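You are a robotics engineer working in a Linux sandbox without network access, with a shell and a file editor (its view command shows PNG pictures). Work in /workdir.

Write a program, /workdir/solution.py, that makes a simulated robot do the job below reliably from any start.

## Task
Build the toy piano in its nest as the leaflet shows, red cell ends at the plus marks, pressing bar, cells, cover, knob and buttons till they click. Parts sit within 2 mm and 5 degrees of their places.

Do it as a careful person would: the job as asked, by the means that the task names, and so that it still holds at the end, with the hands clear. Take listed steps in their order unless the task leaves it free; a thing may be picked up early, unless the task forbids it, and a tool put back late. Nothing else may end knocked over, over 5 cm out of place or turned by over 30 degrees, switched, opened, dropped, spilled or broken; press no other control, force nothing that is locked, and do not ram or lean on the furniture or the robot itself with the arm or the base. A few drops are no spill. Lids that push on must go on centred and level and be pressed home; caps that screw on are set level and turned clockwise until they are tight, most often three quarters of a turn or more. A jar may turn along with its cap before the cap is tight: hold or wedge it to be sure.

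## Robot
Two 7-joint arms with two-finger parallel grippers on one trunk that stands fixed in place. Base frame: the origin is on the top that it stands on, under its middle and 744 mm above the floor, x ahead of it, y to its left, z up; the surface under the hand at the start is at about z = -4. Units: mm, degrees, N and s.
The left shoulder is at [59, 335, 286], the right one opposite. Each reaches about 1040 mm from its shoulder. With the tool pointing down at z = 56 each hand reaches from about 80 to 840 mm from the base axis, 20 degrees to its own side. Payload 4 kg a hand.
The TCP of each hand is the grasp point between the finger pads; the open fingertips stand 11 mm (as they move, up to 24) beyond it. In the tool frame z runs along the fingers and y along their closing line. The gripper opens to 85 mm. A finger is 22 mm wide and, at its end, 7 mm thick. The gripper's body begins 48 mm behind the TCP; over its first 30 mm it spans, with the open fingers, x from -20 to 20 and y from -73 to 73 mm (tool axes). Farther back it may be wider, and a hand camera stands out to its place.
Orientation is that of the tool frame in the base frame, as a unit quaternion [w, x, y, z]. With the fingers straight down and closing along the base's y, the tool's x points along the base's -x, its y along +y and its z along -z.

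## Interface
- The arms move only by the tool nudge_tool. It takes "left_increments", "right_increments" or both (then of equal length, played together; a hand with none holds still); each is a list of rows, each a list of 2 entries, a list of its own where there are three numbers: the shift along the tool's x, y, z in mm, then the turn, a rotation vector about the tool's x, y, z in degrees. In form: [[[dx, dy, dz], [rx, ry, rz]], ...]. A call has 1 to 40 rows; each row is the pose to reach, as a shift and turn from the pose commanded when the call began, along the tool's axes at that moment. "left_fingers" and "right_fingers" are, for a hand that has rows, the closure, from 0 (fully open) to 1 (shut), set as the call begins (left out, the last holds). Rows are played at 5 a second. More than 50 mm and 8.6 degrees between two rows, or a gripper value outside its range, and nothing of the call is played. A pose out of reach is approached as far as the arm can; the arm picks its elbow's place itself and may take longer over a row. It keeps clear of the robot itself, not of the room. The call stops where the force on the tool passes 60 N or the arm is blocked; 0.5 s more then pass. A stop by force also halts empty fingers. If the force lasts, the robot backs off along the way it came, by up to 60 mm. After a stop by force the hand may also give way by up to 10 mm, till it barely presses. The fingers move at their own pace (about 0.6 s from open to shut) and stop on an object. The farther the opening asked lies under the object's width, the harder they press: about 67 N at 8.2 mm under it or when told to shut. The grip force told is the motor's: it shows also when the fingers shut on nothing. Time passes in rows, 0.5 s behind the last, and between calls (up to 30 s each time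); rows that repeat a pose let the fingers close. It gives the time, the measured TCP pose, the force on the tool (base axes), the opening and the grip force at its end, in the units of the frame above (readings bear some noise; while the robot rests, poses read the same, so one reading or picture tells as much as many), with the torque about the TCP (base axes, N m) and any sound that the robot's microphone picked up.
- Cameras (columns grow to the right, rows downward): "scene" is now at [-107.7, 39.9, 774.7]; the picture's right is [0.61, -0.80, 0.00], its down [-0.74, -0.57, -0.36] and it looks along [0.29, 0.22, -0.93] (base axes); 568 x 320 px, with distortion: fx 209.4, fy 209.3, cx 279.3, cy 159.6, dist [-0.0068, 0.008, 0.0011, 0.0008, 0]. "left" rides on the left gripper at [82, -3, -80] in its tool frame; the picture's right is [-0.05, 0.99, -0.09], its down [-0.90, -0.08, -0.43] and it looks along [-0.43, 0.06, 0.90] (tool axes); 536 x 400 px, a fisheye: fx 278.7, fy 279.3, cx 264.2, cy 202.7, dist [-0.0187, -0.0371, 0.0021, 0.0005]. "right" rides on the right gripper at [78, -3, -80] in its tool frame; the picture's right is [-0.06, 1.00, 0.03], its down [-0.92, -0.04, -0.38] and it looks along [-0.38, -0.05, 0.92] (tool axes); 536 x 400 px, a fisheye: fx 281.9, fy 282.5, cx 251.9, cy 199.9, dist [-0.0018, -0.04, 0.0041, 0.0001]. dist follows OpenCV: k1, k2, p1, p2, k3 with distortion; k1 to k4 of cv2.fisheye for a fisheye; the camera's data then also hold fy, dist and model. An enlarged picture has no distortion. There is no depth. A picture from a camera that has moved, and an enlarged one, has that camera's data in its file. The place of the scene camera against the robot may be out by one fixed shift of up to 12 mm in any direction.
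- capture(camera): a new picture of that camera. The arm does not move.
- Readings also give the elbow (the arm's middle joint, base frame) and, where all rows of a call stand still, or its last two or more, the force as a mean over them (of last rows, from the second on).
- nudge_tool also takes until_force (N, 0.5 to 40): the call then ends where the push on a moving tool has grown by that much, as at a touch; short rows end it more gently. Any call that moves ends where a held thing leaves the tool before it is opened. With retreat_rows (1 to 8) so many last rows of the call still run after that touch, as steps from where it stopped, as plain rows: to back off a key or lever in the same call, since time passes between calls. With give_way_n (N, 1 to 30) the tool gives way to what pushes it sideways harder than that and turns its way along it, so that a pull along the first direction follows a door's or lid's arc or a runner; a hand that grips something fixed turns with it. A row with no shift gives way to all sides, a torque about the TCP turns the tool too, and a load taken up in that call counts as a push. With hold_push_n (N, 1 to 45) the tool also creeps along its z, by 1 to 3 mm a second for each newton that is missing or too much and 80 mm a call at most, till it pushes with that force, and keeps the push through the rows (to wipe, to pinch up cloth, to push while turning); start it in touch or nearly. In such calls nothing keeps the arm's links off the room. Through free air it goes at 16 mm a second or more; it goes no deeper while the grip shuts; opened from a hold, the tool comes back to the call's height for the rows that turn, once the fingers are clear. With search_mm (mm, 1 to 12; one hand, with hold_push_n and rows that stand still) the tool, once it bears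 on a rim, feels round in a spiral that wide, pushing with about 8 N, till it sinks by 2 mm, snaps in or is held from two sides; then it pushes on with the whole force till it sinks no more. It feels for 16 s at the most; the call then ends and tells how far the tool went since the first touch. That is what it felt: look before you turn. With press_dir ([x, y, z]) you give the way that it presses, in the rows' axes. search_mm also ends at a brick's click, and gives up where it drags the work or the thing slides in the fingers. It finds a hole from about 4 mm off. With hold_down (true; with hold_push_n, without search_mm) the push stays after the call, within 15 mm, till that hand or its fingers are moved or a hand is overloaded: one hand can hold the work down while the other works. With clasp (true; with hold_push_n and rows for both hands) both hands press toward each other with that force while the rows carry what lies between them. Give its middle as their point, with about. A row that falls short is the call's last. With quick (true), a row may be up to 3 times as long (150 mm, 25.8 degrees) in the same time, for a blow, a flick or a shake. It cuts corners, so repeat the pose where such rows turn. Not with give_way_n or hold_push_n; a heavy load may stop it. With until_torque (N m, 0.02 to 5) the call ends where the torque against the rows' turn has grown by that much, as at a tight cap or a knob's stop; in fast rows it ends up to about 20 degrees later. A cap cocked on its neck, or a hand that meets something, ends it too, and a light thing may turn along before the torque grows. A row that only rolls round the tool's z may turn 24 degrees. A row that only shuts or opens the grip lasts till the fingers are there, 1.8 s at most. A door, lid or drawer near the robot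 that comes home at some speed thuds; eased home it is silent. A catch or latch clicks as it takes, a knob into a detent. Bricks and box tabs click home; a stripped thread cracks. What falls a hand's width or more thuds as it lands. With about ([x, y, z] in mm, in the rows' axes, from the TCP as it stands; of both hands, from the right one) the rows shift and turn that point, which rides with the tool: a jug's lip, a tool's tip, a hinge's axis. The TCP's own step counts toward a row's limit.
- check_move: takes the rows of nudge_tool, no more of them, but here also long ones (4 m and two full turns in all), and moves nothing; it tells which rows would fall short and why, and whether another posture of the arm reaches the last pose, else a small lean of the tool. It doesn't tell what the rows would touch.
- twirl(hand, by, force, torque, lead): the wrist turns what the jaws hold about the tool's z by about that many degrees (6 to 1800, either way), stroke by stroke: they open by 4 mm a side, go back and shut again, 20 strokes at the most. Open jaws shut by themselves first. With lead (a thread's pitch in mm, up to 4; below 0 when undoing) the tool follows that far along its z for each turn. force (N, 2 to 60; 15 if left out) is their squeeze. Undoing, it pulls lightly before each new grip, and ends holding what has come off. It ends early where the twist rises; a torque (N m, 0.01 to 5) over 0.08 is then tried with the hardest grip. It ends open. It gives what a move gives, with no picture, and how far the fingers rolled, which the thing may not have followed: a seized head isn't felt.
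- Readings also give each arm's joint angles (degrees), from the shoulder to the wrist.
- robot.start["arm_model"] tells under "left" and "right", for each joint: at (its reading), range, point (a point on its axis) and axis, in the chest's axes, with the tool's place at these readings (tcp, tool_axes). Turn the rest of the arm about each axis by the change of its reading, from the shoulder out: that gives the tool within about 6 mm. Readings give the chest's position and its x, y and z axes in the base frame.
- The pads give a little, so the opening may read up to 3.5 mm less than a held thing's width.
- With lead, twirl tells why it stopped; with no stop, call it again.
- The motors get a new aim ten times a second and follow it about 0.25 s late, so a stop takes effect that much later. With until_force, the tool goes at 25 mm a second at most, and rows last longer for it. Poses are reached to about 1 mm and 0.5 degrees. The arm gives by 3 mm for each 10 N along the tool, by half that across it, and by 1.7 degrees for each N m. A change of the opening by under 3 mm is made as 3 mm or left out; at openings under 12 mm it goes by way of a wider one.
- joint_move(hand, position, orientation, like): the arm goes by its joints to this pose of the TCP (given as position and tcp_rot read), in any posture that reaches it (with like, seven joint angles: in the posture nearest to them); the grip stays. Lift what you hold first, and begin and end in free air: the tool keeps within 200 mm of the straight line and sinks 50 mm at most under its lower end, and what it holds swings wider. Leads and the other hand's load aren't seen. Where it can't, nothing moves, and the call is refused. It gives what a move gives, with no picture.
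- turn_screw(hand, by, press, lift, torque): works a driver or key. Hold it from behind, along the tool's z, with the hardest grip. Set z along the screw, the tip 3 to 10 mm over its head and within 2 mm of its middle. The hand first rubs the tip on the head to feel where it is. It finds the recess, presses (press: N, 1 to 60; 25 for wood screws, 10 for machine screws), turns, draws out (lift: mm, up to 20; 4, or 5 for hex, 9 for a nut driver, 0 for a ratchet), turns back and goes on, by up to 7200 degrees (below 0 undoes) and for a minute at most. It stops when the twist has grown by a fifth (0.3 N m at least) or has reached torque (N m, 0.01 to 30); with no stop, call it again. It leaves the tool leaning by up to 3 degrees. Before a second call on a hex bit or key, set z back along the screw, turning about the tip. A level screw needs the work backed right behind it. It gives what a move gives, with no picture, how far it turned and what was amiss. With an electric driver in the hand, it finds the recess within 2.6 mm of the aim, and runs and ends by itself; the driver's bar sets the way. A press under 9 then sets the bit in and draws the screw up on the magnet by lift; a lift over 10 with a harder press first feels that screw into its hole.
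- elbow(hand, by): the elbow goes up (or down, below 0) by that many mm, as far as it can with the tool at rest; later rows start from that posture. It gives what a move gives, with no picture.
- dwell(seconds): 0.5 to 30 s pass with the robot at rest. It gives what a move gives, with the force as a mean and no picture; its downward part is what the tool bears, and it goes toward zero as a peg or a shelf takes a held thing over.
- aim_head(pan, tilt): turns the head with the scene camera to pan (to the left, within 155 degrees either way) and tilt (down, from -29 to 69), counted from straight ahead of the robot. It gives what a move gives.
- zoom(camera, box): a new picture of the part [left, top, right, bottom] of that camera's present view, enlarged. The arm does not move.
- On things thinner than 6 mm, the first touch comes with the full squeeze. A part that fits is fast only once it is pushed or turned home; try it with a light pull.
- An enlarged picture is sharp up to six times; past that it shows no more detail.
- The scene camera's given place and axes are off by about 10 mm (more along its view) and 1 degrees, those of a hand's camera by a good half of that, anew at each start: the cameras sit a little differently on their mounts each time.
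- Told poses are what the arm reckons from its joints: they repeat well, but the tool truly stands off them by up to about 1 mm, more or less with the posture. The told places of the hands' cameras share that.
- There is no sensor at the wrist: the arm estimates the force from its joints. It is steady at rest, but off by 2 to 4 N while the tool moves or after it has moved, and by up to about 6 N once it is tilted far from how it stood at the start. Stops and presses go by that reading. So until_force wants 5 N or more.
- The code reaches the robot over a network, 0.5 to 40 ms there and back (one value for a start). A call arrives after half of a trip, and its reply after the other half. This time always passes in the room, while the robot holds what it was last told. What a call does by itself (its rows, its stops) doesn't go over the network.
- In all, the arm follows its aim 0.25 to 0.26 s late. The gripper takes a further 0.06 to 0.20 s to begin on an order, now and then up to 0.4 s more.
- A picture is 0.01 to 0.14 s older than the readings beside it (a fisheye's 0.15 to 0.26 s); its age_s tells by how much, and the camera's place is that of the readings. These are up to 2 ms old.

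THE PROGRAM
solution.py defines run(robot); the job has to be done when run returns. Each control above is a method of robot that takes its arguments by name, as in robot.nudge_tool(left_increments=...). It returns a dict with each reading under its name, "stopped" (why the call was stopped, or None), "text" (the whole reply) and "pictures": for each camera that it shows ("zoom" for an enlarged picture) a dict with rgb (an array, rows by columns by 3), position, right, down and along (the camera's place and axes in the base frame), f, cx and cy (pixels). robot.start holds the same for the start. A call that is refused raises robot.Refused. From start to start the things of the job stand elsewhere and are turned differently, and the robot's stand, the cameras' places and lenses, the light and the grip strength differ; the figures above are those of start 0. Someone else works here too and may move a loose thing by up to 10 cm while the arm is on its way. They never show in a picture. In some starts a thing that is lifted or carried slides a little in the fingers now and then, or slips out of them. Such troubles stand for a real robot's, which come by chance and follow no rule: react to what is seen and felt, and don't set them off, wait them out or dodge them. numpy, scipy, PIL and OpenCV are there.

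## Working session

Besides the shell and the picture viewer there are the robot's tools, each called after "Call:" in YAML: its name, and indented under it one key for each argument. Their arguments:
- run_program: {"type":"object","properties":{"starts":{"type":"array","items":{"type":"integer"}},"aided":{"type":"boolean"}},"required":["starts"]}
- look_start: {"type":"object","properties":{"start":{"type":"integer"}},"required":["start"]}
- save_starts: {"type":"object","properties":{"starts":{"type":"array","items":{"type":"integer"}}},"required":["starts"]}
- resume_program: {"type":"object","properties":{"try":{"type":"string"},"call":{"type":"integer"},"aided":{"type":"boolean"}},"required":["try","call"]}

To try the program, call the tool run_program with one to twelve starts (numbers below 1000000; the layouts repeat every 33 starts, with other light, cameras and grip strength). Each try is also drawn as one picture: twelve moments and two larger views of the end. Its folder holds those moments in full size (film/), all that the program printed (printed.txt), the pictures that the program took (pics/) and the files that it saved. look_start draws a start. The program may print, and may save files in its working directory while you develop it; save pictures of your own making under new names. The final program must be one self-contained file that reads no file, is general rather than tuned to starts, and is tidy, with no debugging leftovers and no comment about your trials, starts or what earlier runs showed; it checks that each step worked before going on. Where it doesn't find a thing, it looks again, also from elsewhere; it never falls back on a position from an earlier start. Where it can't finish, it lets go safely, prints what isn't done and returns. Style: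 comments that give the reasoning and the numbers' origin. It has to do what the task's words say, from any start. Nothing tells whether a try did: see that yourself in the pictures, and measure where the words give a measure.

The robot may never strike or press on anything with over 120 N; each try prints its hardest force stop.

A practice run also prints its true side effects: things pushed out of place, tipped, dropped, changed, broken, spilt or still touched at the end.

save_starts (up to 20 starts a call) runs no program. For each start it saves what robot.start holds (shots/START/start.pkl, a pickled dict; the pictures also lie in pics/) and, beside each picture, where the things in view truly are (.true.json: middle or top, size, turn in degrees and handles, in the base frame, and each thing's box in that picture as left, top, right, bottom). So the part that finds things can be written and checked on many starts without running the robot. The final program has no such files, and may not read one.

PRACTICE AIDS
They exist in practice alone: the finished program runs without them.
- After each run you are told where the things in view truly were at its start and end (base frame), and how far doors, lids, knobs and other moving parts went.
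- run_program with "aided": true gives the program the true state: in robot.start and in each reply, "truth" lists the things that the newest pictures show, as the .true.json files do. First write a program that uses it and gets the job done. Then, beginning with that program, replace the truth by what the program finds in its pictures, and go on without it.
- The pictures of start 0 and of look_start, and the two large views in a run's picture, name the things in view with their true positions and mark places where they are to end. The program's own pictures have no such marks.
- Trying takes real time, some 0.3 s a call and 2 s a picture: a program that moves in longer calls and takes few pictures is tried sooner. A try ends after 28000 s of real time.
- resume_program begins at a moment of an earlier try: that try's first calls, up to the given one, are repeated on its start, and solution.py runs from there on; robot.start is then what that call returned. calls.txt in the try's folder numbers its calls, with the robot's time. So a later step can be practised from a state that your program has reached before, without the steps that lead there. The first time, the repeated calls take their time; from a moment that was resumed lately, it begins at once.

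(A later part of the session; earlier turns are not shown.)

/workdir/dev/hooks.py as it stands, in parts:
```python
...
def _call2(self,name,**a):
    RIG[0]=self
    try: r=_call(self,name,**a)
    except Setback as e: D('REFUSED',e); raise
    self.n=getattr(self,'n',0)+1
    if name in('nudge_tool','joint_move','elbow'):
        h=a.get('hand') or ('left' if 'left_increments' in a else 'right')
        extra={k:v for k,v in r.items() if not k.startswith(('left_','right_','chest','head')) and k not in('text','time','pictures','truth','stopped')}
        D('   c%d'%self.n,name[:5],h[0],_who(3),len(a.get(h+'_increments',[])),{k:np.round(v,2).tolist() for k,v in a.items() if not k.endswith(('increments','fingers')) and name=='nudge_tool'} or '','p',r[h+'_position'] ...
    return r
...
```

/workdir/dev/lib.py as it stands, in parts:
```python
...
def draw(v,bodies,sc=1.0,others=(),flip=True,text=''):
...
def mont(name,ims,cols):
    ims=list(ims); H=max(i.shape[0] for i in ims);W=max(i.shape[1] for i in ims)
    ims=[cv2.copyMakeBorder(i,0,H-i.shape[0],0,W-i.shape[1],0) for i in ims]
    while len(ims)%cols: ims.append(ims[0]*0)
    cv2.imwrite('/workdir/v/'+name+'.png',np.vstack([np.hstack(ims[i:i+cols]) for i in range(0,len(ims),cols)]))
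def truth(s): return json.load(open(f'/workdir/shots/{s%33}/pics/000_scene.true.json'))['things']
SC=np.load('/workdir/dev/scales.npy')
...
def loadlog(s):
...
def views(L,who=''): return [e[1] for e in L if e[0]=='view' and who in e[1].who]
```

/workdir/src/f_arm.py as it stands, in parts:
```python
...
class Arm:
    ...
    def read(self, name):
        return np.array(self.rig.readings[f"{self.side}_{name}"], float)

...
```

```bash
cd /workdir; grep -v "^.\{6\}  view" runs/009_start16/dev.txt | cut -c1-190 | head -48; grep -h "CAL\|END\|SETB\|REFU\|STOP\|joint" runs/009*/dev.txt | cut -c1-220;  grep -h survey runs/009_start1/dev.txt
```

```text
   0.0 head 0.37952500581741333 [185.   401.24   6.  ] -74.0
   4.7    c1 nudge r fly<park<travel 16  p [489.5, -434.0, 278.2] F [1.4, 0.9, 0.1] o 85.1 0.1 q [1, 20, 21, 88, -8, 73, 140]  {"right joints allow a turn about the tool's z of": [360.0, -40
   9.0    c2 nudge r fly<park<travel 15  p [168.7, -630.6, 309.9] F [0.6, -2.1, 1.3] o 85.1 0.1 q [-30, 2, 43, 105, -2, 74, 136]  {"right joints allow a turn about the tool's z of": [310.0, 
  11.3    c3 nudge l fly<travel<calibrate 9  p [281.3, 433.9, 139.9] F [0.2, 0.1, 2.1] o 85.1 0.0 q [1, 32, 34, 114, -11, 70, -160]  {"left joints allow a turn about the tool's z of": [360.0
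  11.3   fit#1 base_from_hand<calibrate<run [0] sc 0.83 n 2318 d [ 1.37 -0.38  0.  ] [ 0.22  0.11 -0.16] s 0.942
  16.0    c5 nudge l fly<travel<calibrate 18  p [198.6, 259.6, 107.7] F [1.6, 2.6, -1.7] o 85.1 0.1 q [70, 36, 17, 128, 10, 58, -161]  {"left joints allow a turn about the tool's z of": [360
  17.0    c6 nudge l move<fly<travel 2  p [196.5, 259.4, 106.7] F [2.2, 2.6, -1.5] o 85.1 0.0 q [72, 36, 19, 128, 9, 58, -160]  {"left joints allow a turn about the tool's z of": [360.0, -60
  17.0   fit#3 base_from_hand<calibrate<run [1] sc 0.76 n 2498 d [-0.57  0.13  0.  ] [ 0.37 -0.15 -0.17] s 0.942
  21.7    c8 nudge l fly<travel<calibrate 18  p [175.8, 392.9, 106.9] F [1.2, -4.0, 2.1] o 85.1 0.0 q [-34, 34, -6, 127, 2, 60, -4]  {"left joints allow a turn about the tool's z of": [280.0
  25.8    c9 nudge l fly<travel<calibrate 18  p [70.8, 491.6, 107.3] F [4.6, -3.1, 3.7] o 85.1 0.0 q [-143, 42, -36, 126, 0, 58, 146]  {"left joints allow a turn about the tool's z of": [130
  25.8   fit#5 base_from_hand<calibrate<run [2] sc 0.84 n 2568 d [-0.37  0.86  0.  ] [-0.07  0.07 -0.1 ] s 0.938
  27.9    c11 nudge l grip<calibrate<run 3  p [70.8, 491.6, 107.3] F [4.5, -3.1, 3.6] o 70.3 0.2 q [-143, 42, -36, 126, 0, 58, 146]  {"left joints allow a turn about the tool's z of": [130.0
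  27.9   fit#7 calibrate<run<run [3] sc 1.00 n 441 d [-0.82 -0.44  3.  ] [0. 0. 0.] s 1.000
  27.9   fit#8 calibrate<run<run [3] sc 0.99 n 441 d [ 0.   -0.   -0.02] [0. 0. 0.] s 1.000
  29.4    c13 nudge l grip<calibrate<run 3  p [70.8, 491.6, 107.3] F [4.5, -2.9, 3.6] o 48.5 0.0 q [-143, 42, -36, 126, 0, 58, 146]  {"left joints allow a turn about the tool's z of": [130.0
  29.4   fit#10 calibrate<run<run [4] sc 1.00 n 437 d [-1.11 -0.43  3.26] [0. 0. 0.] s 1.000
  29.4   fit#11 calibrate<run<run [4] sc 1.00 n 439 d [ 0.02  0.   -0.02] [0. 0. 0.] s 1.000
  29.4 CAL left [ 1.05 -0.1  -1.72] [ 0.16 -0.09  0.26] [220.69 397.23   4.44] -77.38 0.9550
  32.5    c15 nudge l fly<park<travel 12  p [168.8, 630.2, 309.7] F [0.6, 0.0, 1.5] o 48.5 0.1 q [-119, 6, -52, 102, 4, 74, 136]  {"left joints allow a turn about the tool's z of": [110.0, -
  37.6    c16 nudge r fly<travel<calibrate 19  p [533.4, -275.9, 206.5] F [1.2, -0.4, 1.8] o 85.1 0.0 q [9, 18, 15, 111, -32, 38, 110]  {"right joints allow a turn about the tool's z of": [3
  42.5    c17 nudge r fly<travel<calibrate 18  p [229.4, 262.1, 112.8] F [0.4, 1.0, 0.7] o 85.1 0.0 q [27, 57, -56, 108, -64, -13, 116]  {"right joints allow a turn about the tool's z of": [
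  43.5    c18 nudge r move<fly<travel 2  p [230.9, 261.0, 112.7] F [-0.1, 0.8, 0.6] o 85.1 0.1 q [27, 56, -54, 108, -66, -11, 117]  {"right joints allow a turn about the tool's z of": [350.0
  43.5   fit#13 base_from_hand<calibrate<run [5] sc 0.80 n 2467 d [ 0.32 -0.26  0.  ] [ 0.84  0.56 -0.11] s 0.972
  47.4    c20 nudge r fly<travel<calibrate 11  p [260.5, 348.3, 165.9] F [1.3, -0.7, -0.4] o 85.1 0.0 q [71, 60, 13, 36, -26, 82, 79]  {"right joints allow a turn about the tool's z of": [26
  48.4    c21 nudge r move<fly<travel 2  p [259.6, 348.8, 166.7] F [1.5, -0.5, -0.3] o 85.1 0.0 q [71, 61, 13, 34, -26, 83, 78]  {"right joints allow a turn about the tool's z of": [260.0, -
  48.4   fit#15 base_from_hand<calibrate<run [6] sc 0.84 n 1949 d [1.66 0.02 0.  ] [0.28 0.78 0.15] s 0.973
  50.4    c23 nudge r grip<calibrate<run 3  p [259.6, 348.8, 167.0] F [1.5, -0.5, -0.4] o 70.0 0.0 q [71, 61, 13, 34, -26, 83, 78]  {"right joints allow a turn about the tool's z of": [260.0
  50.4   fit#17 calibrate<run<run [7] sc 1.00 n 444 d [ 0.02  0.33 -1.22] [0. 0. 0.] s 1.000
  50.4   fit#18 calibrate<run<run [7] sc 0.98 n 444 d [-0.    0.   -0.02] [0. 0. 0.] s 1.000
  51.8    c25 nudge r grip<calibrate<run 3  p [259.6, 348.8, 167.0] F [1.5, -0.6, -0.4] o 47.9 0.1 q [71, 61, 13, 34, -26, 83, 78]  {"right joints allow a turn about the tool's z of": [260.0
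  51.8   fit#20 calibrate<run<run [8] sc 1.00 n 440 d [ 0.23  0.38 -1.43] [0. 0. 0.] s 1.000
  51.8   fit#21 calibrate<run<run [8] sc 0.99 n 440 d [ 0.   -0.01 -0.06] [0. 0. 0.] s 1.000
  51.8 CAL right [-3.79 -2.86  4.9 ] [-0.58 -0.69  0.18] [220.46 397.53   3.69] -77.44 0.9542
  51.8 cands 698
  51.8 survey right [353.99  74.51 263.09] 78.0 506.0
  55.8    c27 nudge r fly<travel<run 12  p [353.7, 73.7, 261.8] F [0.5, 1.7, 1.0] o 85.1 0.1 q [50, 28, 14, 82, -27, 74, 104]  {"right joints allow a turn about the tool's z of": [310.0, -80
  56.8    c28 nudge r move<fly<travel 2  p [354.1, 74.7, 263.0] F [0.3, 2.3, 1.1] o 85.1 0.0 q [50, 28, 13, 82, -27, 75, 104]  {"right joints allow a turn about the tool's z of": [310.0, -80
  56.8 survey right [464.61 -36.11 263.09] 64.0 428.0
  59.2    c30 nudge r fly<travel<run 8  p [464.0, -36.6, 263.3] F [2.1, 0.6, 2.1] o 85.1 0.0 q [51, 29, 25, 78, -12, 76, 90]  {"right joints allow a turn about the tool's z of": [300.0, -100
  59.2 survey left [ 60.1  830.   263.09] 85.0 364.0
  63.4    c32 nudge r fly<park<travel 13  p [443.1, -465.3, 288.3] F [3.2, -0.5, 0.7] o 85.1 0.0 q [15, 18, 47, 94, -13, 74, 94]  {"right joints allow a turn about the tool's z of": [320.0, 
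  66.3    c33 nudge r fly<park<travel 12  p [168.9, -630.1, 309.5] F [0.3, 1.7, 1.4] o 85.1 0.1 q [-7, 2, 67, 105, -2, 74, 84]  {"right joints allow a turn about the tool's z of": [330.0, -9
  68.0    c34 nudge r move<fly<park 2  p [169.2, -631.1, 310.5] F [0.2, 1.1, 0.4] o 85.1 0.1 q [-6, 2, 67, 105, -2, 74, 84]  {"right joints allow a turn about the tool's z of": [330.0, -90.0
  71.1    c35 nudge l fly<travel<run 10  p [59.4, 830.5, 262.8] F [2.7, -1.0, 2.8] o 85.1 0.0 q [-110, 48, -42, 54, 18, 103, 142]  {"left joints allow a turn about the tool's z of": [50.0, -
  71.1 survey left [ 60.1  590.   263.09] 57.0 279.0
  74.0    c37 nudge l fly<travel<run 10  p [59.6, 589.4, 263.2] F [3.4, 0.2, 2.5] o 85.1 0.0 q [-139, 18, -53, 105, 4, 81, 149]  {"left joints allow a turn about the tool's z of": [100.0, -3
  74.0 survey left [140.44  82.73 263.09] 57.0 222.0
  79.0    c39 nudge l fly<travel<run 21  p [140.6, 83.5, 264.9] F [1.0, 1.0, 1.9] o 85.1 0.1 q [-42, 6, -94, 119, -15, 65, 107]  {"left joints allow a turn about the tool's z of": [190.0, -2
   5.1    c1 nudge l fly<park<travel 22  p [169.1, 630.5, 310.3] F [0.2, -0.6, -0.3] o 85.2 0.0 q [-35, 2, 37, 105, -1, 74, 142]  {"left joints allow a turn about the tool's z of": [30.0, -360.0]}
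   7.8    c2 nudge r fly<travel<calibrate 11  p [415.4, -66.1, 142.2] F [0.7, -0.3, -1.1] o 85.2 0.0 q [-9, 63, -69, 81, 29, 81, 103]  {"right joints allow a turn about the tool's z of": [360.0, -100.0]}
  12.6    c4 nudge r fly<travel<calibrate 18  p [297.3, -14.9, 126.3] F [-1.5, -3.4, -0.6] o 85.2 0.0 q [42, 46, -27, 85, 22, 82, -16]  {"right joints allow a turn about the tool's z of": [240.0, -230.0]}
  16.8    c5 nudge r fly<travel<calibrate 18  p [202.0, 47.0, 109.9] F [-1.1, -1.9, 1.1] o 85.2 0.2 q [98, 48, 9, 92, 27, 74, -145]  {"right joints allow a turn about the tool's z of": [30.0, -350.0]}
  20.6    c7 nudge r fly<travel<calibrate 14  p [248.3, -66.0, 167.2] F [-0.1, 0.1, -1.2] o 85.2 0.0 q [57, 8, -9, 131, 23, 32, -64]  {"right joints allow a turn about the tool's z of": [120.0, -300.0]}
  21.5    c8 nudge r move<fly<travel 2  p [248.2, -66.1, 165.9] F [0.2, -0.8, -1.8] o 85.2 0.0 q [57, 8, -9, 131, 23, 32, -64]  {"right joints allow a turn about the tool's z of": [120.0, -300.0]}
  23.3    c10 nudge r grip<calibrate<run 3  p [248.3, -66.0, 166.0] F [0.5, -0.7, -2.1] o 70.0 0.0 q [56, 8, -9, 131, 22, 32, -62]  {"right joints allow a turn about the tool's z of": [120.0, -300.0]}
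  24.7    c12 nudge r grip<calibrate<run 3  p [248.3, -66.0, 165.9] F [0.5, -0.6, -2.1] o 48.5 0.1 q [56, 8, -9, 131, 22, 32, -62]  {"right joints allow a turn about the tool's z of": [120.0, -300.0]}
  24.7 CAL right [-0.78  4.16 10.63] [-0.39  0.04  0.05] [312.07 -55.02   6.87] -88.90 1.0022
  29.8    c14 nudge r fly<park<travel 22  p [169.2, -630.4, 312.3] F [-0.8, -0.3, -2.3] o 47.9 0.1 q [-20, 1, 52, 105, -1, 74, -42]  {"right joints allow a turn about the tool's z of": [130.0, -210.0]}
  30.8    c15 nudge r move<fly<park 2  p [168.9, -630.5, 309.9] F [-0.7, 0.2, -0.8] o 47.9 0.1 q [-20, 2, 53, 105, -1, 74, -41]  {"right joints allow a turn about the tool's z of": [130.0, -210.0]}
  35.3    c16 nudge l fly<travel<calibrate 20  p [329.7, 82.7, 117.2] F [-0.2, -0.3, -0.2] o 85.2 0.1 q [2, 33, -4, 132, -70, 46, 158]  {"left joints allow a turn about the tool's z of": [160.0, -340.0]}
  36.2    c17 nudge l move<fly<travel 2  p [329.3, 82.8, 116.3] F [0.3, -0.6, 0.2] o 85.2 0.0 q [2, 33, -4, 132, -71, 46, 159]  {"left joints allow a turn about the tool's z of": [160.0, -340.0]}
  40.4    c19 nudge l fly<travel<calibrate 15  p [250.1, 43.3, 117.1] F [-1.4, -0.1, 0.0] o 85.2 0.2 q [88, 36, 48, 110, -28, 62, 12]  {"left joints allow a turn about the tool's z of": [270.0, -230.0]}
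  46.4    c20 nudge l fly<travel<calibrate 14  p [167.6, -100.2, 115.6] F [1.0, -0.7, -1.5] o 85.2 0.1 q [104, 47, 4, 92, 37, 71, -142]  {"left joints allow a turn about the tool's z of": [340.0, 0.0]}
  47.3    c21 nudge l move<fly<travel 2  p [168.6, -100.4, 116.7] F [0.3, -0.7, -1.1] o 85.2 0.1 q [103, 47, 4, 92, 36, 72, -141]  {"left joints allow a turn about the tool's z of": [340.0, 0.0]}
  49.1    c23 nudge l grip<calibrate<run 3  p [168.6, -100.4, 116.6] F [0.4, -0.6, -0.9] o 70.4 0.0 q [103, 47, 4, 92, 36, 72, -141]  {"left joints allow a turn about the tool's z of": [340.0, 0.0]}
  50.5    c25 nudge l grip<calibrate<run 3  p [168.6, -100.4, 116.5] F [0.2, -0.7, -0.9] o 48.5 0.0 q [103, 47, 4, 92, 36, 72, -141]  {"left joints allow a turn about the tool's z of": [340.0, 0.0]}
  50.5 CAL left [-0.65 -1.61 -4.44] [-0.02  0.31 -0.14] [313.31 -54.31   6.62] -88.91 1.0024
  54.8    c27 nudge l fly<travel<run 14  p [270.7, 177.7, 265.1] F [1.2, -0.5, -1.8] o 85.2 0.1 q [70, -2, 11, 121, 22, 68, -113]  {"left joints allow a turn about the tool's z of": [290.0, -60.0]}
  55.7    c28 nudge l move<fly<travel 2  p [270.4, 176.5, 266.0] F [0.3, 0.4, -0.6] o 85.2 0.0 q [70, -2, 11, 120, 22, 68, -113]  {"left joints allow a turn about the tool's z of": [290.0, -60.0]}
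  60.7    c30 nudge l fly<travel<run 20  p [250.9, -258.8, 268.1] F [-0.5, -0.9, 0.4] o 85.2 0.1 q [65, 31, -12, 76, 8, 53, -6]  {"left joints allow a turn about the tool's z of": [210.0, -210.0]}
  61.6    c31 nudge l move<fly<travel 2  p [251.8, -260.1, 266.6] F [0.1, -1.3, 0.3] o 85.2 0.1 q [65, 31, -12, 76, 8, 53, -6]  {"left joints allow a turn about the tool's z of": [210.0, -210.0]}
  65.4    c33 nudge l fly<travel<run 15  p [176.8, -31.5, 266.6] F [0.4, 0.5, 0.2] o 85.2 0.0 q [23, 18, -43, 102, -8, 64, 91]  {"left joints allow a turn about the tool's z of": [160.0, -280.0]}
  69.2    c35 nudge l fly<travel<run 15  p [319.7, 329.9, 265.3] F [0.2, 0.0, 1.6] o 85.2 0.1 q [-28, 13, -25, 106, -2, 82, 158]  {"left joints allow a turn about the tool's z of": [20.0, -340.0]}
  72.0    c37 nudge l fly<travel<run 10  p [560.3, 329.8, 266.6] F [-0.3, 0.0, -0.1] o 85.2 0.0 q [-14, 30, -23, 76, 12, 76, 146]  {"left joints allow a turn about the tool's z of": [70.0, -360.0]}
  75.4    c39 nudge l fly<travel<run 13  p [560.9, -35.1, 266.5] F [-0.8, -0.3, 0.6] o 85.2 0.0 q [18, 46, -20, 50, -6, 83, 84]  {"left joints allow a turn about the tool's z of": [100.0, -280.0]}
  76.3    c40 nudge l move<fly<travel 2  p [562.2, -34.1, 266.3] F [-0.9, -0.5, 0.4] o 85.2 0.1 q [18, 46, -20, 50, -6, 84, 84]  {"left joints allow a turn about the tool's z of": [100.0, -280.0]}
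  80.3    c42 nudge l fly<park<travel 15  p [500.3, 468.5, 292.4] F [-0.2, 1.3, 0.1] o 85.2 0.2 q [-27, 22, -4, 83, -8, 75, 91]  {"left joints allow a turn about the tool's z of": [90.0, -310.0]}
  83.6    c43 nudge l fly<park<travel 14  p [169.8, 630.6, 309.5] F [0.0, -0.7, 1.2] o 85.2 0.1 q [-54, 2, 17, 104, -1, 74, 91]  {"left joints allow a turn about the tool's z of": [80.0, -260.0]}
  87.1    c44 nudge r fly<travel<run 13  p [420.5, -445.5, 267.1] F [0.1, -3.8, -1.8] o 85.2 0.1 q [24, 13, 32, 104, 14, 65, -96]  {"right joints allow a turn about the tool's z of": [160.0, -280.0]}
  88.1    c45 nudge r move<fly<travel 2  p [422.2, -448.0, 266.2] F [-0.4, -2.6, -1.1] o 85.2 0.0 q [24, 14, 33, 104, 14, 65, -96]  {"right joints allow a turn about the tool's z of": [160.0, -280.0]}
  90.7    c47 nudge r fly<travel<run 9  p [559.3, -329.5, 266.0] F [0.0, -0.6, -0.8] o 85.2 0.0 q [27, 28, 24, 82, 9, 71, -88]  {"right joints allow a turn about the tool's z of": [140.0, -290.0]}
  91.6    c48 nudge r move<fly<travel 2  p [560.1, -329.8, 266.0] F [-0.4, -0.7, -2.1] o 85.2 0.1 q [28, 28, 25, 82, 9, 70, -89]  {"right joints allow a turn about the tool's z of": [140.0, -290.0]}
  95.4    c50 nudge r fly<travel<run 15  p [213.0, -540.8, 266.2] F [-0.5, -1.0, -1.8] o 85.2 0.0 q [14, -4, 43, 121, 24, 69, -115]  {"right joints allow a turn about the tool's z of": [60.0, -350.0]}
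  98.2    c52 nudge r fly<park<travel 10  p [169.5, -630.4, 311.0] F [0.1, -0.5, -1.9] o 85.2 0.0 q [-7, 2, 66, 105, -2, 74, -99]  {"right joints allow a turn about the tool's z of": [150.0, -270.0]}
  99.2    c53 nudge r move<fly<park 2  p [169.5, -631.3, 309.8] F [-0.4, -0.1, -1.2] o 85.2 0.0 q [-8, 2, 66, 105, -2, 74, -99]  {"right joints allow a turn about the tool's z of": [150.0, -270.0]}
 101.9    c54 nudge l fly<travel<run 11  p [60.3, 590.5, 266.0] F [0.7, -0.7, 0.1] o 85.2 0.1 q [-78, 11, 22, 107, -9, 83, 169]  {"left joints allow a turn about the tool's z of": [10.0, -360.0]}
 106.7    c56 nudge l fly<travel<run 20  p [535.2, 482.5, 265.4] F [0.3, -0.1, -0.6] o 85.2 0.0 q [-15, 28, 5, 78, -2, 75, 82]  {"left joints allow a turn about the tool's z of": [140.0, -300.0]}
 107.6    c57 nudge l move<fly<travel 2  p [535.2, 484.8, 266.4] F [0.1, 0.4, 0.1] o 85.2 0.1 q [-15, 28, 5, 77, -2, 75, 82]  {"left joints allow a turn about the tool's z of": [140.0, -300.0]}
 112.2    c59 nudge l fly<travel<run 19  p [213.2, 119.5, 266.1] F [0.2, 0.7, 0.2] o 85.2 0.2 q [26, -3, -26, 117, -1, 66, 82]  {"left joints allow a turn about the tool's z of": [90.0, -260.0]}
 116.8    c61 nudge l fly<park<travel 20  p [170.3, 630.4, 309.6] F [-0.2, -0.4, 0.2] o 85.2 0.0 q [-35, 2, 36, 104, -1, 74, 82]  {"left joints allow a turn about the tool's z of": [90.0, -250.0]}
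 117.7    c62 nudge l move<fly<park 2  p [169.4, 631.3, 309.5] F [1.1, 0.4, 0.1] o 85.2 0.1 q [-35, 2, 37, 105, -1, 74, 82]  {"left joints allow a turn about the tool's z of": [90.0, -250.0]}
< truncated lines 93-137 >
...[535.6, 175.2, 263.0] F [1.1, 0.0, 1.4] o 85.1 0.0 q [-2, 32, -33, 77, 17, 76, -94]  {"left joints allow a turn about the tool's z of": [300.0, -90.0]}
 114.0    c56 nudge l fly<travel<run 13  p [506.9, 542.3, 262.8] F [1.6, -0.1, 0.4] o 85.1 0.1 q [-50, 24, -34, 90, 14, 59, -44]  {"left joints allow a turn about the tool's z of": [260.0, -150.0]}
 117.9    c57 nudge l fly<travel<run 13  p [423.7, 831.4, 264.4] F [2.3, 0.2, -0.5] o 85.1 0.0 q [-69, 33, -26, 76, 19, 54, -13]  {"left joints allow a turn about the tool's z of": [210.0, -210.0]}
 118.9    c58 nudge l move<fly<travel 2  p [425.3, 831.8, 263.0] F [2.0, 0.2, -0.8] o 85.1 0.0 q [-69, 33, -26, 76, 19, 54, -13]  {"left joints allow a turn about the tool's z of": [210.0, -210.0]}
 124.1    c60 nudge l fly<travel<run 18  p [471.2, 268.5, 261.4] F [1.9, -0.4, 1.8] o 85.1 0.0 q [-14, 20, -33, 94, 14, 69, -91]  {"left joints allow a turn about the tool's z of": [310.0, -90.0]}
 128.8    c61 nudge l fly<travel<run 17  p [140.9, 80.9, 262.5] F [2.4, 0.8, -1.9] o 85.1 0.0 q [45, 15, -42, 105, 14, 83, -175]  {"left joints allow a turn about the tool's z of": [360.0, 0.0]}
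 129.7    c62 nudge l move<fly<travel 2  p [140.5, 82.9, 263.6] F [2.3, 0.6, -1.2] o 85.1 0.1 q [45, 15, -42, 106, 13, 83, -175]  {"left joints allow a turn about the tool's z of": [360.0, 0.0]}
 134.9    c64 nudge l fly<travel<run 22  p [493.4, 422.6, 265.2] F [0.2, -0.3, 0.2] o 85.1 0.2 q [-12, 28, -14, 81, 20, 83, -134]  {"left joints allow a turn about the tool's z of": [340.0, -50.0]}
 139.7    c65 nudge l fly<travel<run 21  p [61.5, 950.6, 263.8] F [0.4, -0.4, 1.1] o 85.1 0.1 q [-78, 45, 5, 51, 16, 84, -90]  {"left joints allow a turn about the tool's z of": [280.0, -100.0]}
 140.6    c66 nudge l move<fly<travel 2  p [60.0, 950.0, 263.2] F [0.3, 1.4, 1.1] o 85.1 0.1 q [-78, 45, 5, 50, 17, 84, -90]  {"left joints allow a turn about the tool's z of": [280.0, -100.0]}
 144.6    c68 nudge l fly<travel<run 17  p [244.5, 714.9, 215.9] F [3.0, 0.3, 2.0] o 85.1 0.0 q [-97, 30, -36, 92, 4, 68, 1]  {"left joints allow a turn about the tool's z of": [230.0, -200.0]}
 148.4    c69 nudge l fly<travel<run 16  p [351.5, 480.9, 174.4] F [3.4, -0.1, 2.3] o 85.1 0.0 q [-116, 53, -78, 127, 12, 34, 77]  {"left joints allow a turn about the tool's z of": [170.0, -320.0]}
 149.3    c70 nudge l move<fly<travel 2  p [350.0, 481.4, 172.2] F [3.8, -1.8, 3.8] o 85.1 0.1 q [-116, 54, -78, 127, 12, 35, 78]  {"left joints allow a turn about the tool's z of": [170.0, -320.0]}
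 152.1    c72 nudge l fly<park<travel 11  p [170.9, 631.1, 310.7] F [1.9, -0.2, -0.6] o 85.1 0.0 q [-137, 22, -89, 102, 22, 79, 81]  {"left joints allow a turn about the tool's z of": [140.0, -280.0]}
 153.1    c73 nudge l move<fly<park 2  p [169.5, 630.9, 309.7] F [1.0, -0.8, 1.0] o 85.1 0.0 q [-137, 22, -89, 102, 22, 79, 81]  {"left joints allow a turn about the tool's z of": [140.0, -280.0]}
 158.3    c74 nudge r fly<travel<run 20  p [547.7, -379.7, 248.0] F [0.7, -1.0, 1.6] o 85.1 0.0 q [41, 21, 53, 105, -10, 42, 38]  {"right joints allow a turn about the tool's z of": [260.0, -160.0]}
 163.6    c75 nudge r fly<travel<run 20  p [343.7, 251.0, 185.1] F [0.8, -2.8, -1.5] o 85.1 0.0 q [104, 41, 46, 103, -27, 7, -11]  {"right joints allow a turn about the tool's z of": [70.0, -280.0]}
 164.6    c76 nudge r move<fly<travel 2  p [347.7, 249.1, 185.3] F [0.3, -3.1, 0.9] o 85.1 0.0 q [103, 40, 45, 104, -27, 6, -10]  {"right joints allow a turn about the tool's z of": [70.0, -280.0]}
 164.6 END cpu 7 views 23
   4.2    c1 nudge r fly<park<travel 13  p [435.5, -426.0, 327.0] F [1.7, 2.4, 1.3] o 85.1 0.1 q [6, 11, 25, 91, -5, 79, 139]  {"right joints allow a turn about the tool's z of": [360.0, -40.0]}
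   7.1    c2 nudge r fly<park<travel 12  p [168.9, -630.2, 310.8] F [1.2, 3.2, 0.0] o 85.1 0.0 q [-25, 2, 48, 105, -1, 74, 136]  {"right joints allow a turn about the tool's z of": [310.0, -40.0]}
   8.8    c3 nudge r move<fly<park 2  p [168.7, -631.8, 309.6] F [1.7, 2.0, -0.3] o 85.1 0.1 q [-25, 2, 47, 105, -1, 74, 136]  {"right joints allow a turn about the tool's z of": [310.0, -40.0]}
  11.9    c4 nudge l fly<travel<calibrate 13  p [278.5, 400.2, 186.5] F [0.6, -0.6, -1.1] o 85.1 0.0 q [-24, 0, -5, 132, 0, 48, -162]  {"left joints allow a turn about the tool's z of": [330.0, -10.0]}
  12.9    c5 nudge l move<fly<travel 2  p [280.5, 399.8, 186.5] F [0.5, -1.0, -0.4] o 85.1 0.1 q [-23, 0, -5, 132, 0, 48, -162]  {"left joints allow a turn about the tool's z of": [330.0, -10.0]}
  16.2    c7 nudge l fly<travel<calibrate 11  p [384.5, 351.5, 119.7] F [-1.2, -2.1, -0.2] o 85.1 0.0 q [10, 48, 7, 88, 7, 87, -166]  {"left joints allow a turn about the tool's z of": [360.0, -80.0]}
  17.1    c8 nudge l move<fly<travel 2  p [386.4, 352.9, 119.7] F [-1.2, -2.7, 0.5] o 85.1 0.1 q [11, 49, 9, 88, 6, 87, -165]  {"left joints allow a turn about the tool's z of": [360.0, -80.0]}
  21.1    c10 nudge l fly<travel<calibrate 15  p [231.8, 264.4, 120.7] F [0.6, -0.4, 0.7] o 85.1 0.1 q [69, 32, 7, 132, 26, 57, -165]  {"left joints allow a turn about the tool's z of": [360.0, -50.0]}
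  22.1    c11 nudge l move<fly<travel 2  p [230.1, 266.3, 119.9] F [0.1, 0.3, 0.7] o 85.1 0.0 q [72, 33, 9, 132, 26, 56, -165]  {"left joints allow a turn about the tool's z of": [360.0, -50.0]}
  24.1    c13 nudge l grip<calibrate<run 3  p [230.2, 266.1, 119.9] F [0.2, 0.4, 0.7] o 70.4 0.0 q [72, 32, 9, 132, 26, 56, -165]  {"left joints allow a turn about the tool's z of": [360.0, -50.0]}
  25.8    c15 nudge l grip<calibrate<run 3  p [230.2, 266.1, 119.9] F [0.1, 0.3, 0.8] o 48.3 0.1 q [72, 33, 9, 132, 26, 56, -165]  {"left joints allow a turn about the tool's z of": [360.0, -50.0]}
  25.8 CAL left [2.5  0.32 5.33] [-0.07 -0.57  0.56] [246.09 397.37   9.8 ] -87.68 0.9986
  30.9    c17 nudge l fly<park<travel 22  p [168.3, 630.2, 308.8] F [-0.6, -2.3, -0.1] o 48.3 0.0 q [-11, 2, 63, 105, -2, 74, -136]  {"left joints allow a turn about the tool's z of": [310.0, -40.0]}
  31.8    c18 nudge l move<fly<park 2  p [170.4, 630.8, 309.8] F [-1.4, -2.3, 0.8] o 48.3 0.1 q [-10, 2, 63, 105, -2, 74, -137]  {"left joints allow a turn about the tool's z of": [310.0, -110.0]}
  36.3    c19 nudge r fly<travel<calibrate 19  p [537.7, -282.9, 209.9] F [0.2, 1.5, 1.4] o 85.1 0.0 q [13, 19, 22, 110, -36, 42, 115]  {"right joints allow a turn about the tool's z of": [320.0, -150.0]}
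  40.4    c20 nudge r fly<travel<calibrate 18  p [257.2, 255.9, 112.2] F [-0.4, 1.6, 0.5] o 85.1 0.0 q [42, 44, -24, 108, -102, 14, 144]  {"right joints allow a turn about the tool's z of": [360.0, -40.0]}
  41.3    c21 nudge r move<fly<travel 2  p [257.6, 257.6, 114.5] F [-0.1, 1.5, 1.3] o 85.1 0.1 q [40, 45, -26, 107, -96, 13, 139]  {"right joints allow a turn about the tool's z of": [360.0, -40.0]}
  45.4    c23 nudge r fly<travel<calibrate 11  p [291.3, 346.8, 170.4] F [0.5, 1.7, 0.6] o 85.1 0.0 q [67, 63, 12, 28, -25, 86, 78]  {"right joints allow a turn about the tool's z of": [260.0, -100.0]}
  46.3    c24 nudge r move<fly<travel 2  p [291.1, 347.0, 170.9] F [-0.8, 1.0, 1.1] o 85.1 0.0 q [67, 64, 12, 27, -25, 87, 79]  {"right joints allow a turn about the tool's z of": [260.0, -100.0]}
  48.3    c26 nudge r grip<calibrate<run 3  p [291.1, 347.0, 170.9] F [-0.7, 1.0, 1.1] o 70.1 0.0 q [67, 64, 12, 27, -25, 87, 79]  {"right joints allow a turn about the tool's z of": [260.0, -100.0]}
  49.9    c28 nudge r grip<calibrate<run 3  p [291.1, 347.0, 170.9] F [-0.7, 1.1, 1.0] o 48.0 0.1 q [67, 64, 12, 27, -25, 87, 79]  {"right joints allow a turn about the tool's z of": [260.0, -100.0]}
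  49.9 CAL right [-2.01  5.23  4.38] [-0.37 -0.7   0.41] [246.11 397.23   9.72] -87.67 0.9987
  54.3    c30 nudge r fly<travel<run 14  p [281.6, -23.8, 268.3] F [1.9, 2.5, 1.0] o 85.1 0.1 q [48, 12, 12, 104, -24, 69, 108]  {"right joints allow a turn about the tool's z of": [330.0, -70.0]}
  55.3    c31 nudge r move<fly<travel 2  p [284.0, -22.9, 269.4] F [0.3, 1.0, 1.9] o 85.1 0.1 q [48, 13, 12, 103, -24, 69, 108]  {"right joints allow a turn about the tool's z of": [330.0, -70.0]}
  57.9    c33 nudge r fly<travel<run 9  p [464.3, -35.4, 269.9] F [0.9, 1.3, 0.6] o 85.1 0.0 q [51, 28, 24, 78, -11, 76, 90]  {"right joints allow a turn about the tool's z of": [300.0, -100.0]}
  58.8    c34 nudge r move<fly<travel 2  p [465.5, -36.0, 268.8] F [1.8, 3.2, 1.8] o 85.1 0.0 q [50, 29, 24, 77, -12, 77, 90]  {"right joints allow a turn about the tool's z of": [300.0, -100.0]}
  62.3    c36 nudge r fly<park<travel 13  p [440.7, -465.9, 290.3] F [2.5, 1.4, 0.1] o 85.1 0.1 q [14, 17, 46, 94, -13, 74, 94]  {"right joints allow a turn about the tool's z of": [320.0, -90.0]}
  65.3    c37 nudge r fly<park<travel 12  p [169.2, -630.7, 311.2] F [2.0, 1.2, 1.5] o 85.1 0.1 q [-7, 2, 66, 105, -2, 74, 84]  {"right joints allow a turn about the tool's z of": [330.0, -90.0]}
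  66.2    c38 nudge r move<fly<park 2  p [169.3, -630.7, 310.0] F [1.8, 1.7, 1.3] o 85.1 0.0 q [-7, 2, 66, 105, -2, 74, 84]  {"right joints allow a turn about the tool's z of": [330.0, -90.0]}
  69.1    c39 nudge l fly<travel<run 10  p [353.5, 733.6, 269.9] F [-0.7, -2.6, 0.4] o 85.1 0.1 q [-29, 48, 53, 55, -24, 106, -136]  {"left joints allow a turn about the tool's z of": [350.0, -50.0]}
  70.1    c40 nudge l move<fly<travel 2  p [354.3, 734.8, 269.0] F [-0.7, -2.4, 0.4] o 85.1 0.1 q [-29, 49, 54, 55, -23, 105, -137]  {"left joints allow a turn about the tool's z of": [350.0, -50.0]}
  72.3    c42 nudge l fly<travel<run 7  p [424.2, 831.3, 269.8] F [0.6, -0.9, 1.2] o 85.1 0.1 q [-38, 51, 49, 44, -36, 96, -139]  {"left joints allow a turn about the tool's z of": [340.0, -40.0]}
  75.9    c44 nudge l fly<travel<run 14  p [60.4, 709.1, 268.2] F [0.0, -0.9, 0.4] o 85.1 0.1 q [-29, 18, 59, 105, 5, 63, -86]  {"left joints allow a turn about the tool's z of": [280.0, -160.0]}
  76.8    c45 nudge l move<fly<travel 2  p [59.8, 710.4, 268.9] F [0.3, -0.7, 0.8] o 85.1 0.2 q [-29, 18, 59, 104, 5, 64, -86]  {"left joints allow a turn about the tool's z of": [280.0, -160.0]}
  81.9    c47 nudge l fly<travel<run 21  p [420.7, 211.4, 271.6] F [-0.2, -0.6, 0.9] o 85.1 0.1 q [45, 12, 14, 103, 18, 67, -101]  {"left joints allow a turn about the tool's z of": [290.0, -80.0]}
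  82.8    c48 nudge l move<fly<travel 2  p [421.5, 212.6, 268.8] F [-0.4, -0.9, 0.7] o 85.1 0.1 q [45, 13, 14, 103, 18, 67, -101]  {"left joints allow a turn about the tool's z of": [290.0, -80.0]}
  86.2    c50 nudge l fly<travel<run 13  p [139.8, 82.9, 269.4] F [0.6, -1.0, 1.3] o 85.1 0.1 q [80, 10, 1, 106, 6, 83, -164]  {"left joints allow a turn about the tool's z of": [360.0, -10.0]}
  91.2    c52 nudge l fly<travel<run 21  p [60.2, 589.8, 269.5] F [-0.6, -1.1, 0.3] o 85.1 0.0 q [-8, -18, 66, 119, 17, 69, -103]  {"left joints allow a turn about the tool's z of": [340.0, -90.0]}
  96.3    c54 nudge l fly<travel<run 20  p [561.4, 696.0, 269.7] F [-2.0, -1.2, 0.8] o 85.1 0.0 q [127, -52, 132, 44, 36, 95, -169]  {"left joints allow a turn about the tool's z of": [350.0, -10.0]}
  97.3    c55 nudge l move<fly<travel 2  p [562.1, 694.8, 269.4] F [-1.1, -0.3, 0.8] o 85.1 0.0 q [127, -52, 132, 44, 36, 95, -169]  {"left joints allow a turn about the tool's z of": [350.0, -10.0]}
 102.5    c57 nudge l fly<travel<run 18  p [541.0, 170.7, 270.5] F [-0.1, -1.8, 0.0] o 85.1 0.0 q [164, -39, 119, 77, 34, 83, -175]  {"left joints allow a turn about the tool's z of": [360.0, -10.0]}
 103.6    c58 nudge l fly<travel<run 17  p [497.9, 77.1, 269.7] F [0.4, -3.2, 1.1] o 85.1 0.0 q [175, -39, 120, 78, 33, 82, -175]  {'left hand out of reach, approached as far as the arm can': 'row 3 (row 3: joint 1, 7 at
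 105.7    c59 nudge l move<change_posture<fly 4  p [498.3, 76.2, 329.5] F [-0.7, -0.8, 0.9] o 85.1 0.0 q [176, -38, 114, 68, 35, 93, -175]  {"left joints allow a turn about the tool's z of": [360.0, 0.0]}
 111.4    c60 joint l fly<travel<run 0  p [60.6, -170.1, 328.7] F [0.9, -0.5, -0.7] o 85.1 0.0 q [90, 26, 0, 68, 0, 86, -155]  
 112.8    c61 nudge l move<change_posture<fly 4  p [59.6, -170.3, 269.0] F [0.9, -1.5, 0.6] o 85.1 0.0 q [90, 28, 0, 77, 0, 75, -155]  {"left joints allow a turn about the tool's z of": [360.0, -30.0]}
 117.7    c63 nudge l fly<travel<run 20  p [560.7, 330.3, 269.9] F [-0.2, -0.8, 0.9] o 85.1 0.0 q [11, 21, 16, 89, -8, 61, -71]  {"left joints allow a turn about the tool's z of": [300.0, -150.0]}
 122.2    c64 nudge l fly<travel<run 20  p [60.3, 829.5, 269.0] F [-0.6, -0.6, 0.3] o 85.1 0.1 q [-64, 16, 34, 101, -15, 46, 14]  {"left joints allow a turn about the tool's z of": [180.0, -230.0]}
 123.2    c65 nudge l move<fly<travel 2  p [59.9, 829.3, 269.9] F [-0.6, -0.4, 0.6] o 85.1 0.2 q [-64, 16, 34, 100, -15, 47, 14]  {"left joints allow a turn about the tool's z of": [180.0, -230.0]}
 126.6    c67 nudge l fly<travel<run 13  p [53.1, 703.4, 268.8] F [-1.1, -1.0, 0.2] o 85.1 0.0 q [-77, 12, 21, 101, -8, 68, 92]  {"left joints allow a turn about the tool's z of": [90.0, -330.0]}
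 129.5    c68 nudge l fly<travel<run 12  p [60.4, 590.0, 269.2] F [0.1, 0.1, 1.8] o 85.1 0.1 q [-86, 10, 13, 106, -8, 83, 166]  {"left joints allow a turn about the tool's z of": [10.0, -360.0]}
 132.7    c70 nudge l fly<travel<run 13  p [376.9, 429.9, 199.0] F [-0.3, -0.7, 1.2] o 85.1 0.0 q [-64, 17, -7, 132, -56, 54, 141]  {"left joints allow a turn about the tool's z of": [40.0, -320.0]}
 133.6    c71 nudge l move<fly<travel 2  p [378.0, 431.0, 198.9] F [-0.5, -0.5, 0.8] o 85.1 0.1 q [-64, 17, -7, 132, -56, 54, 141]  {"left joints allow a turn about the tool's z of": [40.0, -320.0]}
 137.8    c73 nudge l fly<travel<run 13  p [311.9, 321.0, 197.8] F [-0.1, -0.4, 0.6] o 85.1 0.0 q [29, 7, 30, 123, -4, 58, 4]  {"left joints allow a turn about the tool's z of": [170.0, -270.0]}
 141.0    c74 nudge l fly<travel<run 13  p [372.8, 202.5, 199.5] F [-1.2, -1.0, 1.1] o 85.1 0.1 q [107, 29, 62, 130, 33, 40, -115]  {"left joints allow a turn about the tool's z of": [320.0, -80.0]}
 142.1    c75 nudge l move<fly<travel 2  p [372.3, 202.2, 198.6] F [0.1, -1.3, 1.1] o 85.1 0.0 q [107, 28, 62, 130, 33, 39, -115]  {"left joints allow a turn about the tool's z of": [320.0, -80.0]}
 142.1 END cpu 7 views 23
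  50.5 survey left [270.34 177.18 266.02] 91.0 506.0
  55.7 survey left [ 251.59 -259.66  266.02] 92.0 415.0
  61.6 survey left [177.43 -31.4  266.02] 67.0 323.0
  65.4 survey left [320.   330.   266.02] 52.0 256.0
  69.2 survey left [560.   330.   266.02] 46.0 204.0
  72.0 survey left [561.59 -34.43 266.02] 42.0 158.0
  76.3 survey right [ 421.4  -447.43  266.02] 39.0 116.0
  88.1 survey right [ 560.   -330.    266.02] 19.0 77.0
  91.6 survey right [ 212.82 -540.34  266.02] 13.0 58.0
  95.4 survey left [ 60.   590.   266.02] 16.0 45.0
 101.9 survey left [535.53 484.51 266.02] 12.0 29.0
 107.6 survey left [212.82 119.66 266.02] 5.0 17.0
```

```bash
cd /workdir && sed -i "s/if not k.startswith(('left_','right_','chest','head'))/if 'joints allow' not in k and not k.startswith(('left_','right_','chest','head'))/" dev/hooks.py && cat > /tmp/a.py <<'E'
exec(open('/workdir/dev/lib.py').read())
for s in (1,16,24,20,18,0): T=truth(s); print(s,'%.3f'%SC[s],[T[i]['size'] for i in (0,1,2,10,11,12,15)],T[15]['foot_top_z'])
L=loadlog(24); V=views(L); mont('a',[draw(v,[],.7,text=str(v.n)) for v in V[9:]]+[draw(V[0],[e[2] for e in L if e[0]=='fit'][:1],.7)],5)
E
python /tmp/a.py
```

```text
1 1.000 [[226.0, 22.0, 2.0], [220.0, 16.0, 9.0], [26.0, 101.0, 14.0], [40.0, 39.0, 13.0], [244.0, 14.0, 8.0], [50.0, 14.0, 14.0], [256.0, 112.0, 47.0]] [-3.0, 44.0]
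16 0.950 [[215.0, 21.0, 2.0], [209.0, 15.0, 8.0], [25.0, 96.0, 13.0], [38.0, 37.0, 12.0], [232.0, 13.0, 8.0], [48.0, 13.0, 14.0], [243.0, 106.0, 45.0]] [-5.0, 40.0]
24 1.024 [[231.0, 23.0, 2.0], [225.0, 16.0, 9.0], [27.0, 104.0, 14.0], [41.0, 40.0, 13.0], [250.0, 14.0, 8.0], [52.0, 14.0, 15.0], [262.0, 115.0, 48.0]] [-1.0, 47.0]
20 1.047 [[237.0, 23.0, 2.0], [230.0, 17.0, 9.0], [27.0, 106.0, 15.0], [42.0, 41.0, 13.0], [255.0, 15.0, 8.0], [53.0, 15.0, 15.0], [268.0, 117.0, 49.0]] [-2.0, 47.0]
18 0.930 [[210.0, 20.0, 1.0], [205.0, 15.0, 8.0], [24.0, 94.0, 13.0], [37.0, 36.0, 12.0], [227.0, 13.0, 7.0], [47.0, 13.0, 13.0], [238.0, 104.0, 44.0]] [-5.0, 39.0]
0 1.024 [[231.0, 23.0, 2.0], [225.0, 16.0, 9.0], [27.0, 104.0, 14.0], [41.0, 40.0, 13.0], [250.0, 14.0, 8.0], [52.0, 14.0, 15.0], [262.0, 115.0, 48.0]] [-4.0, 44.0]
```

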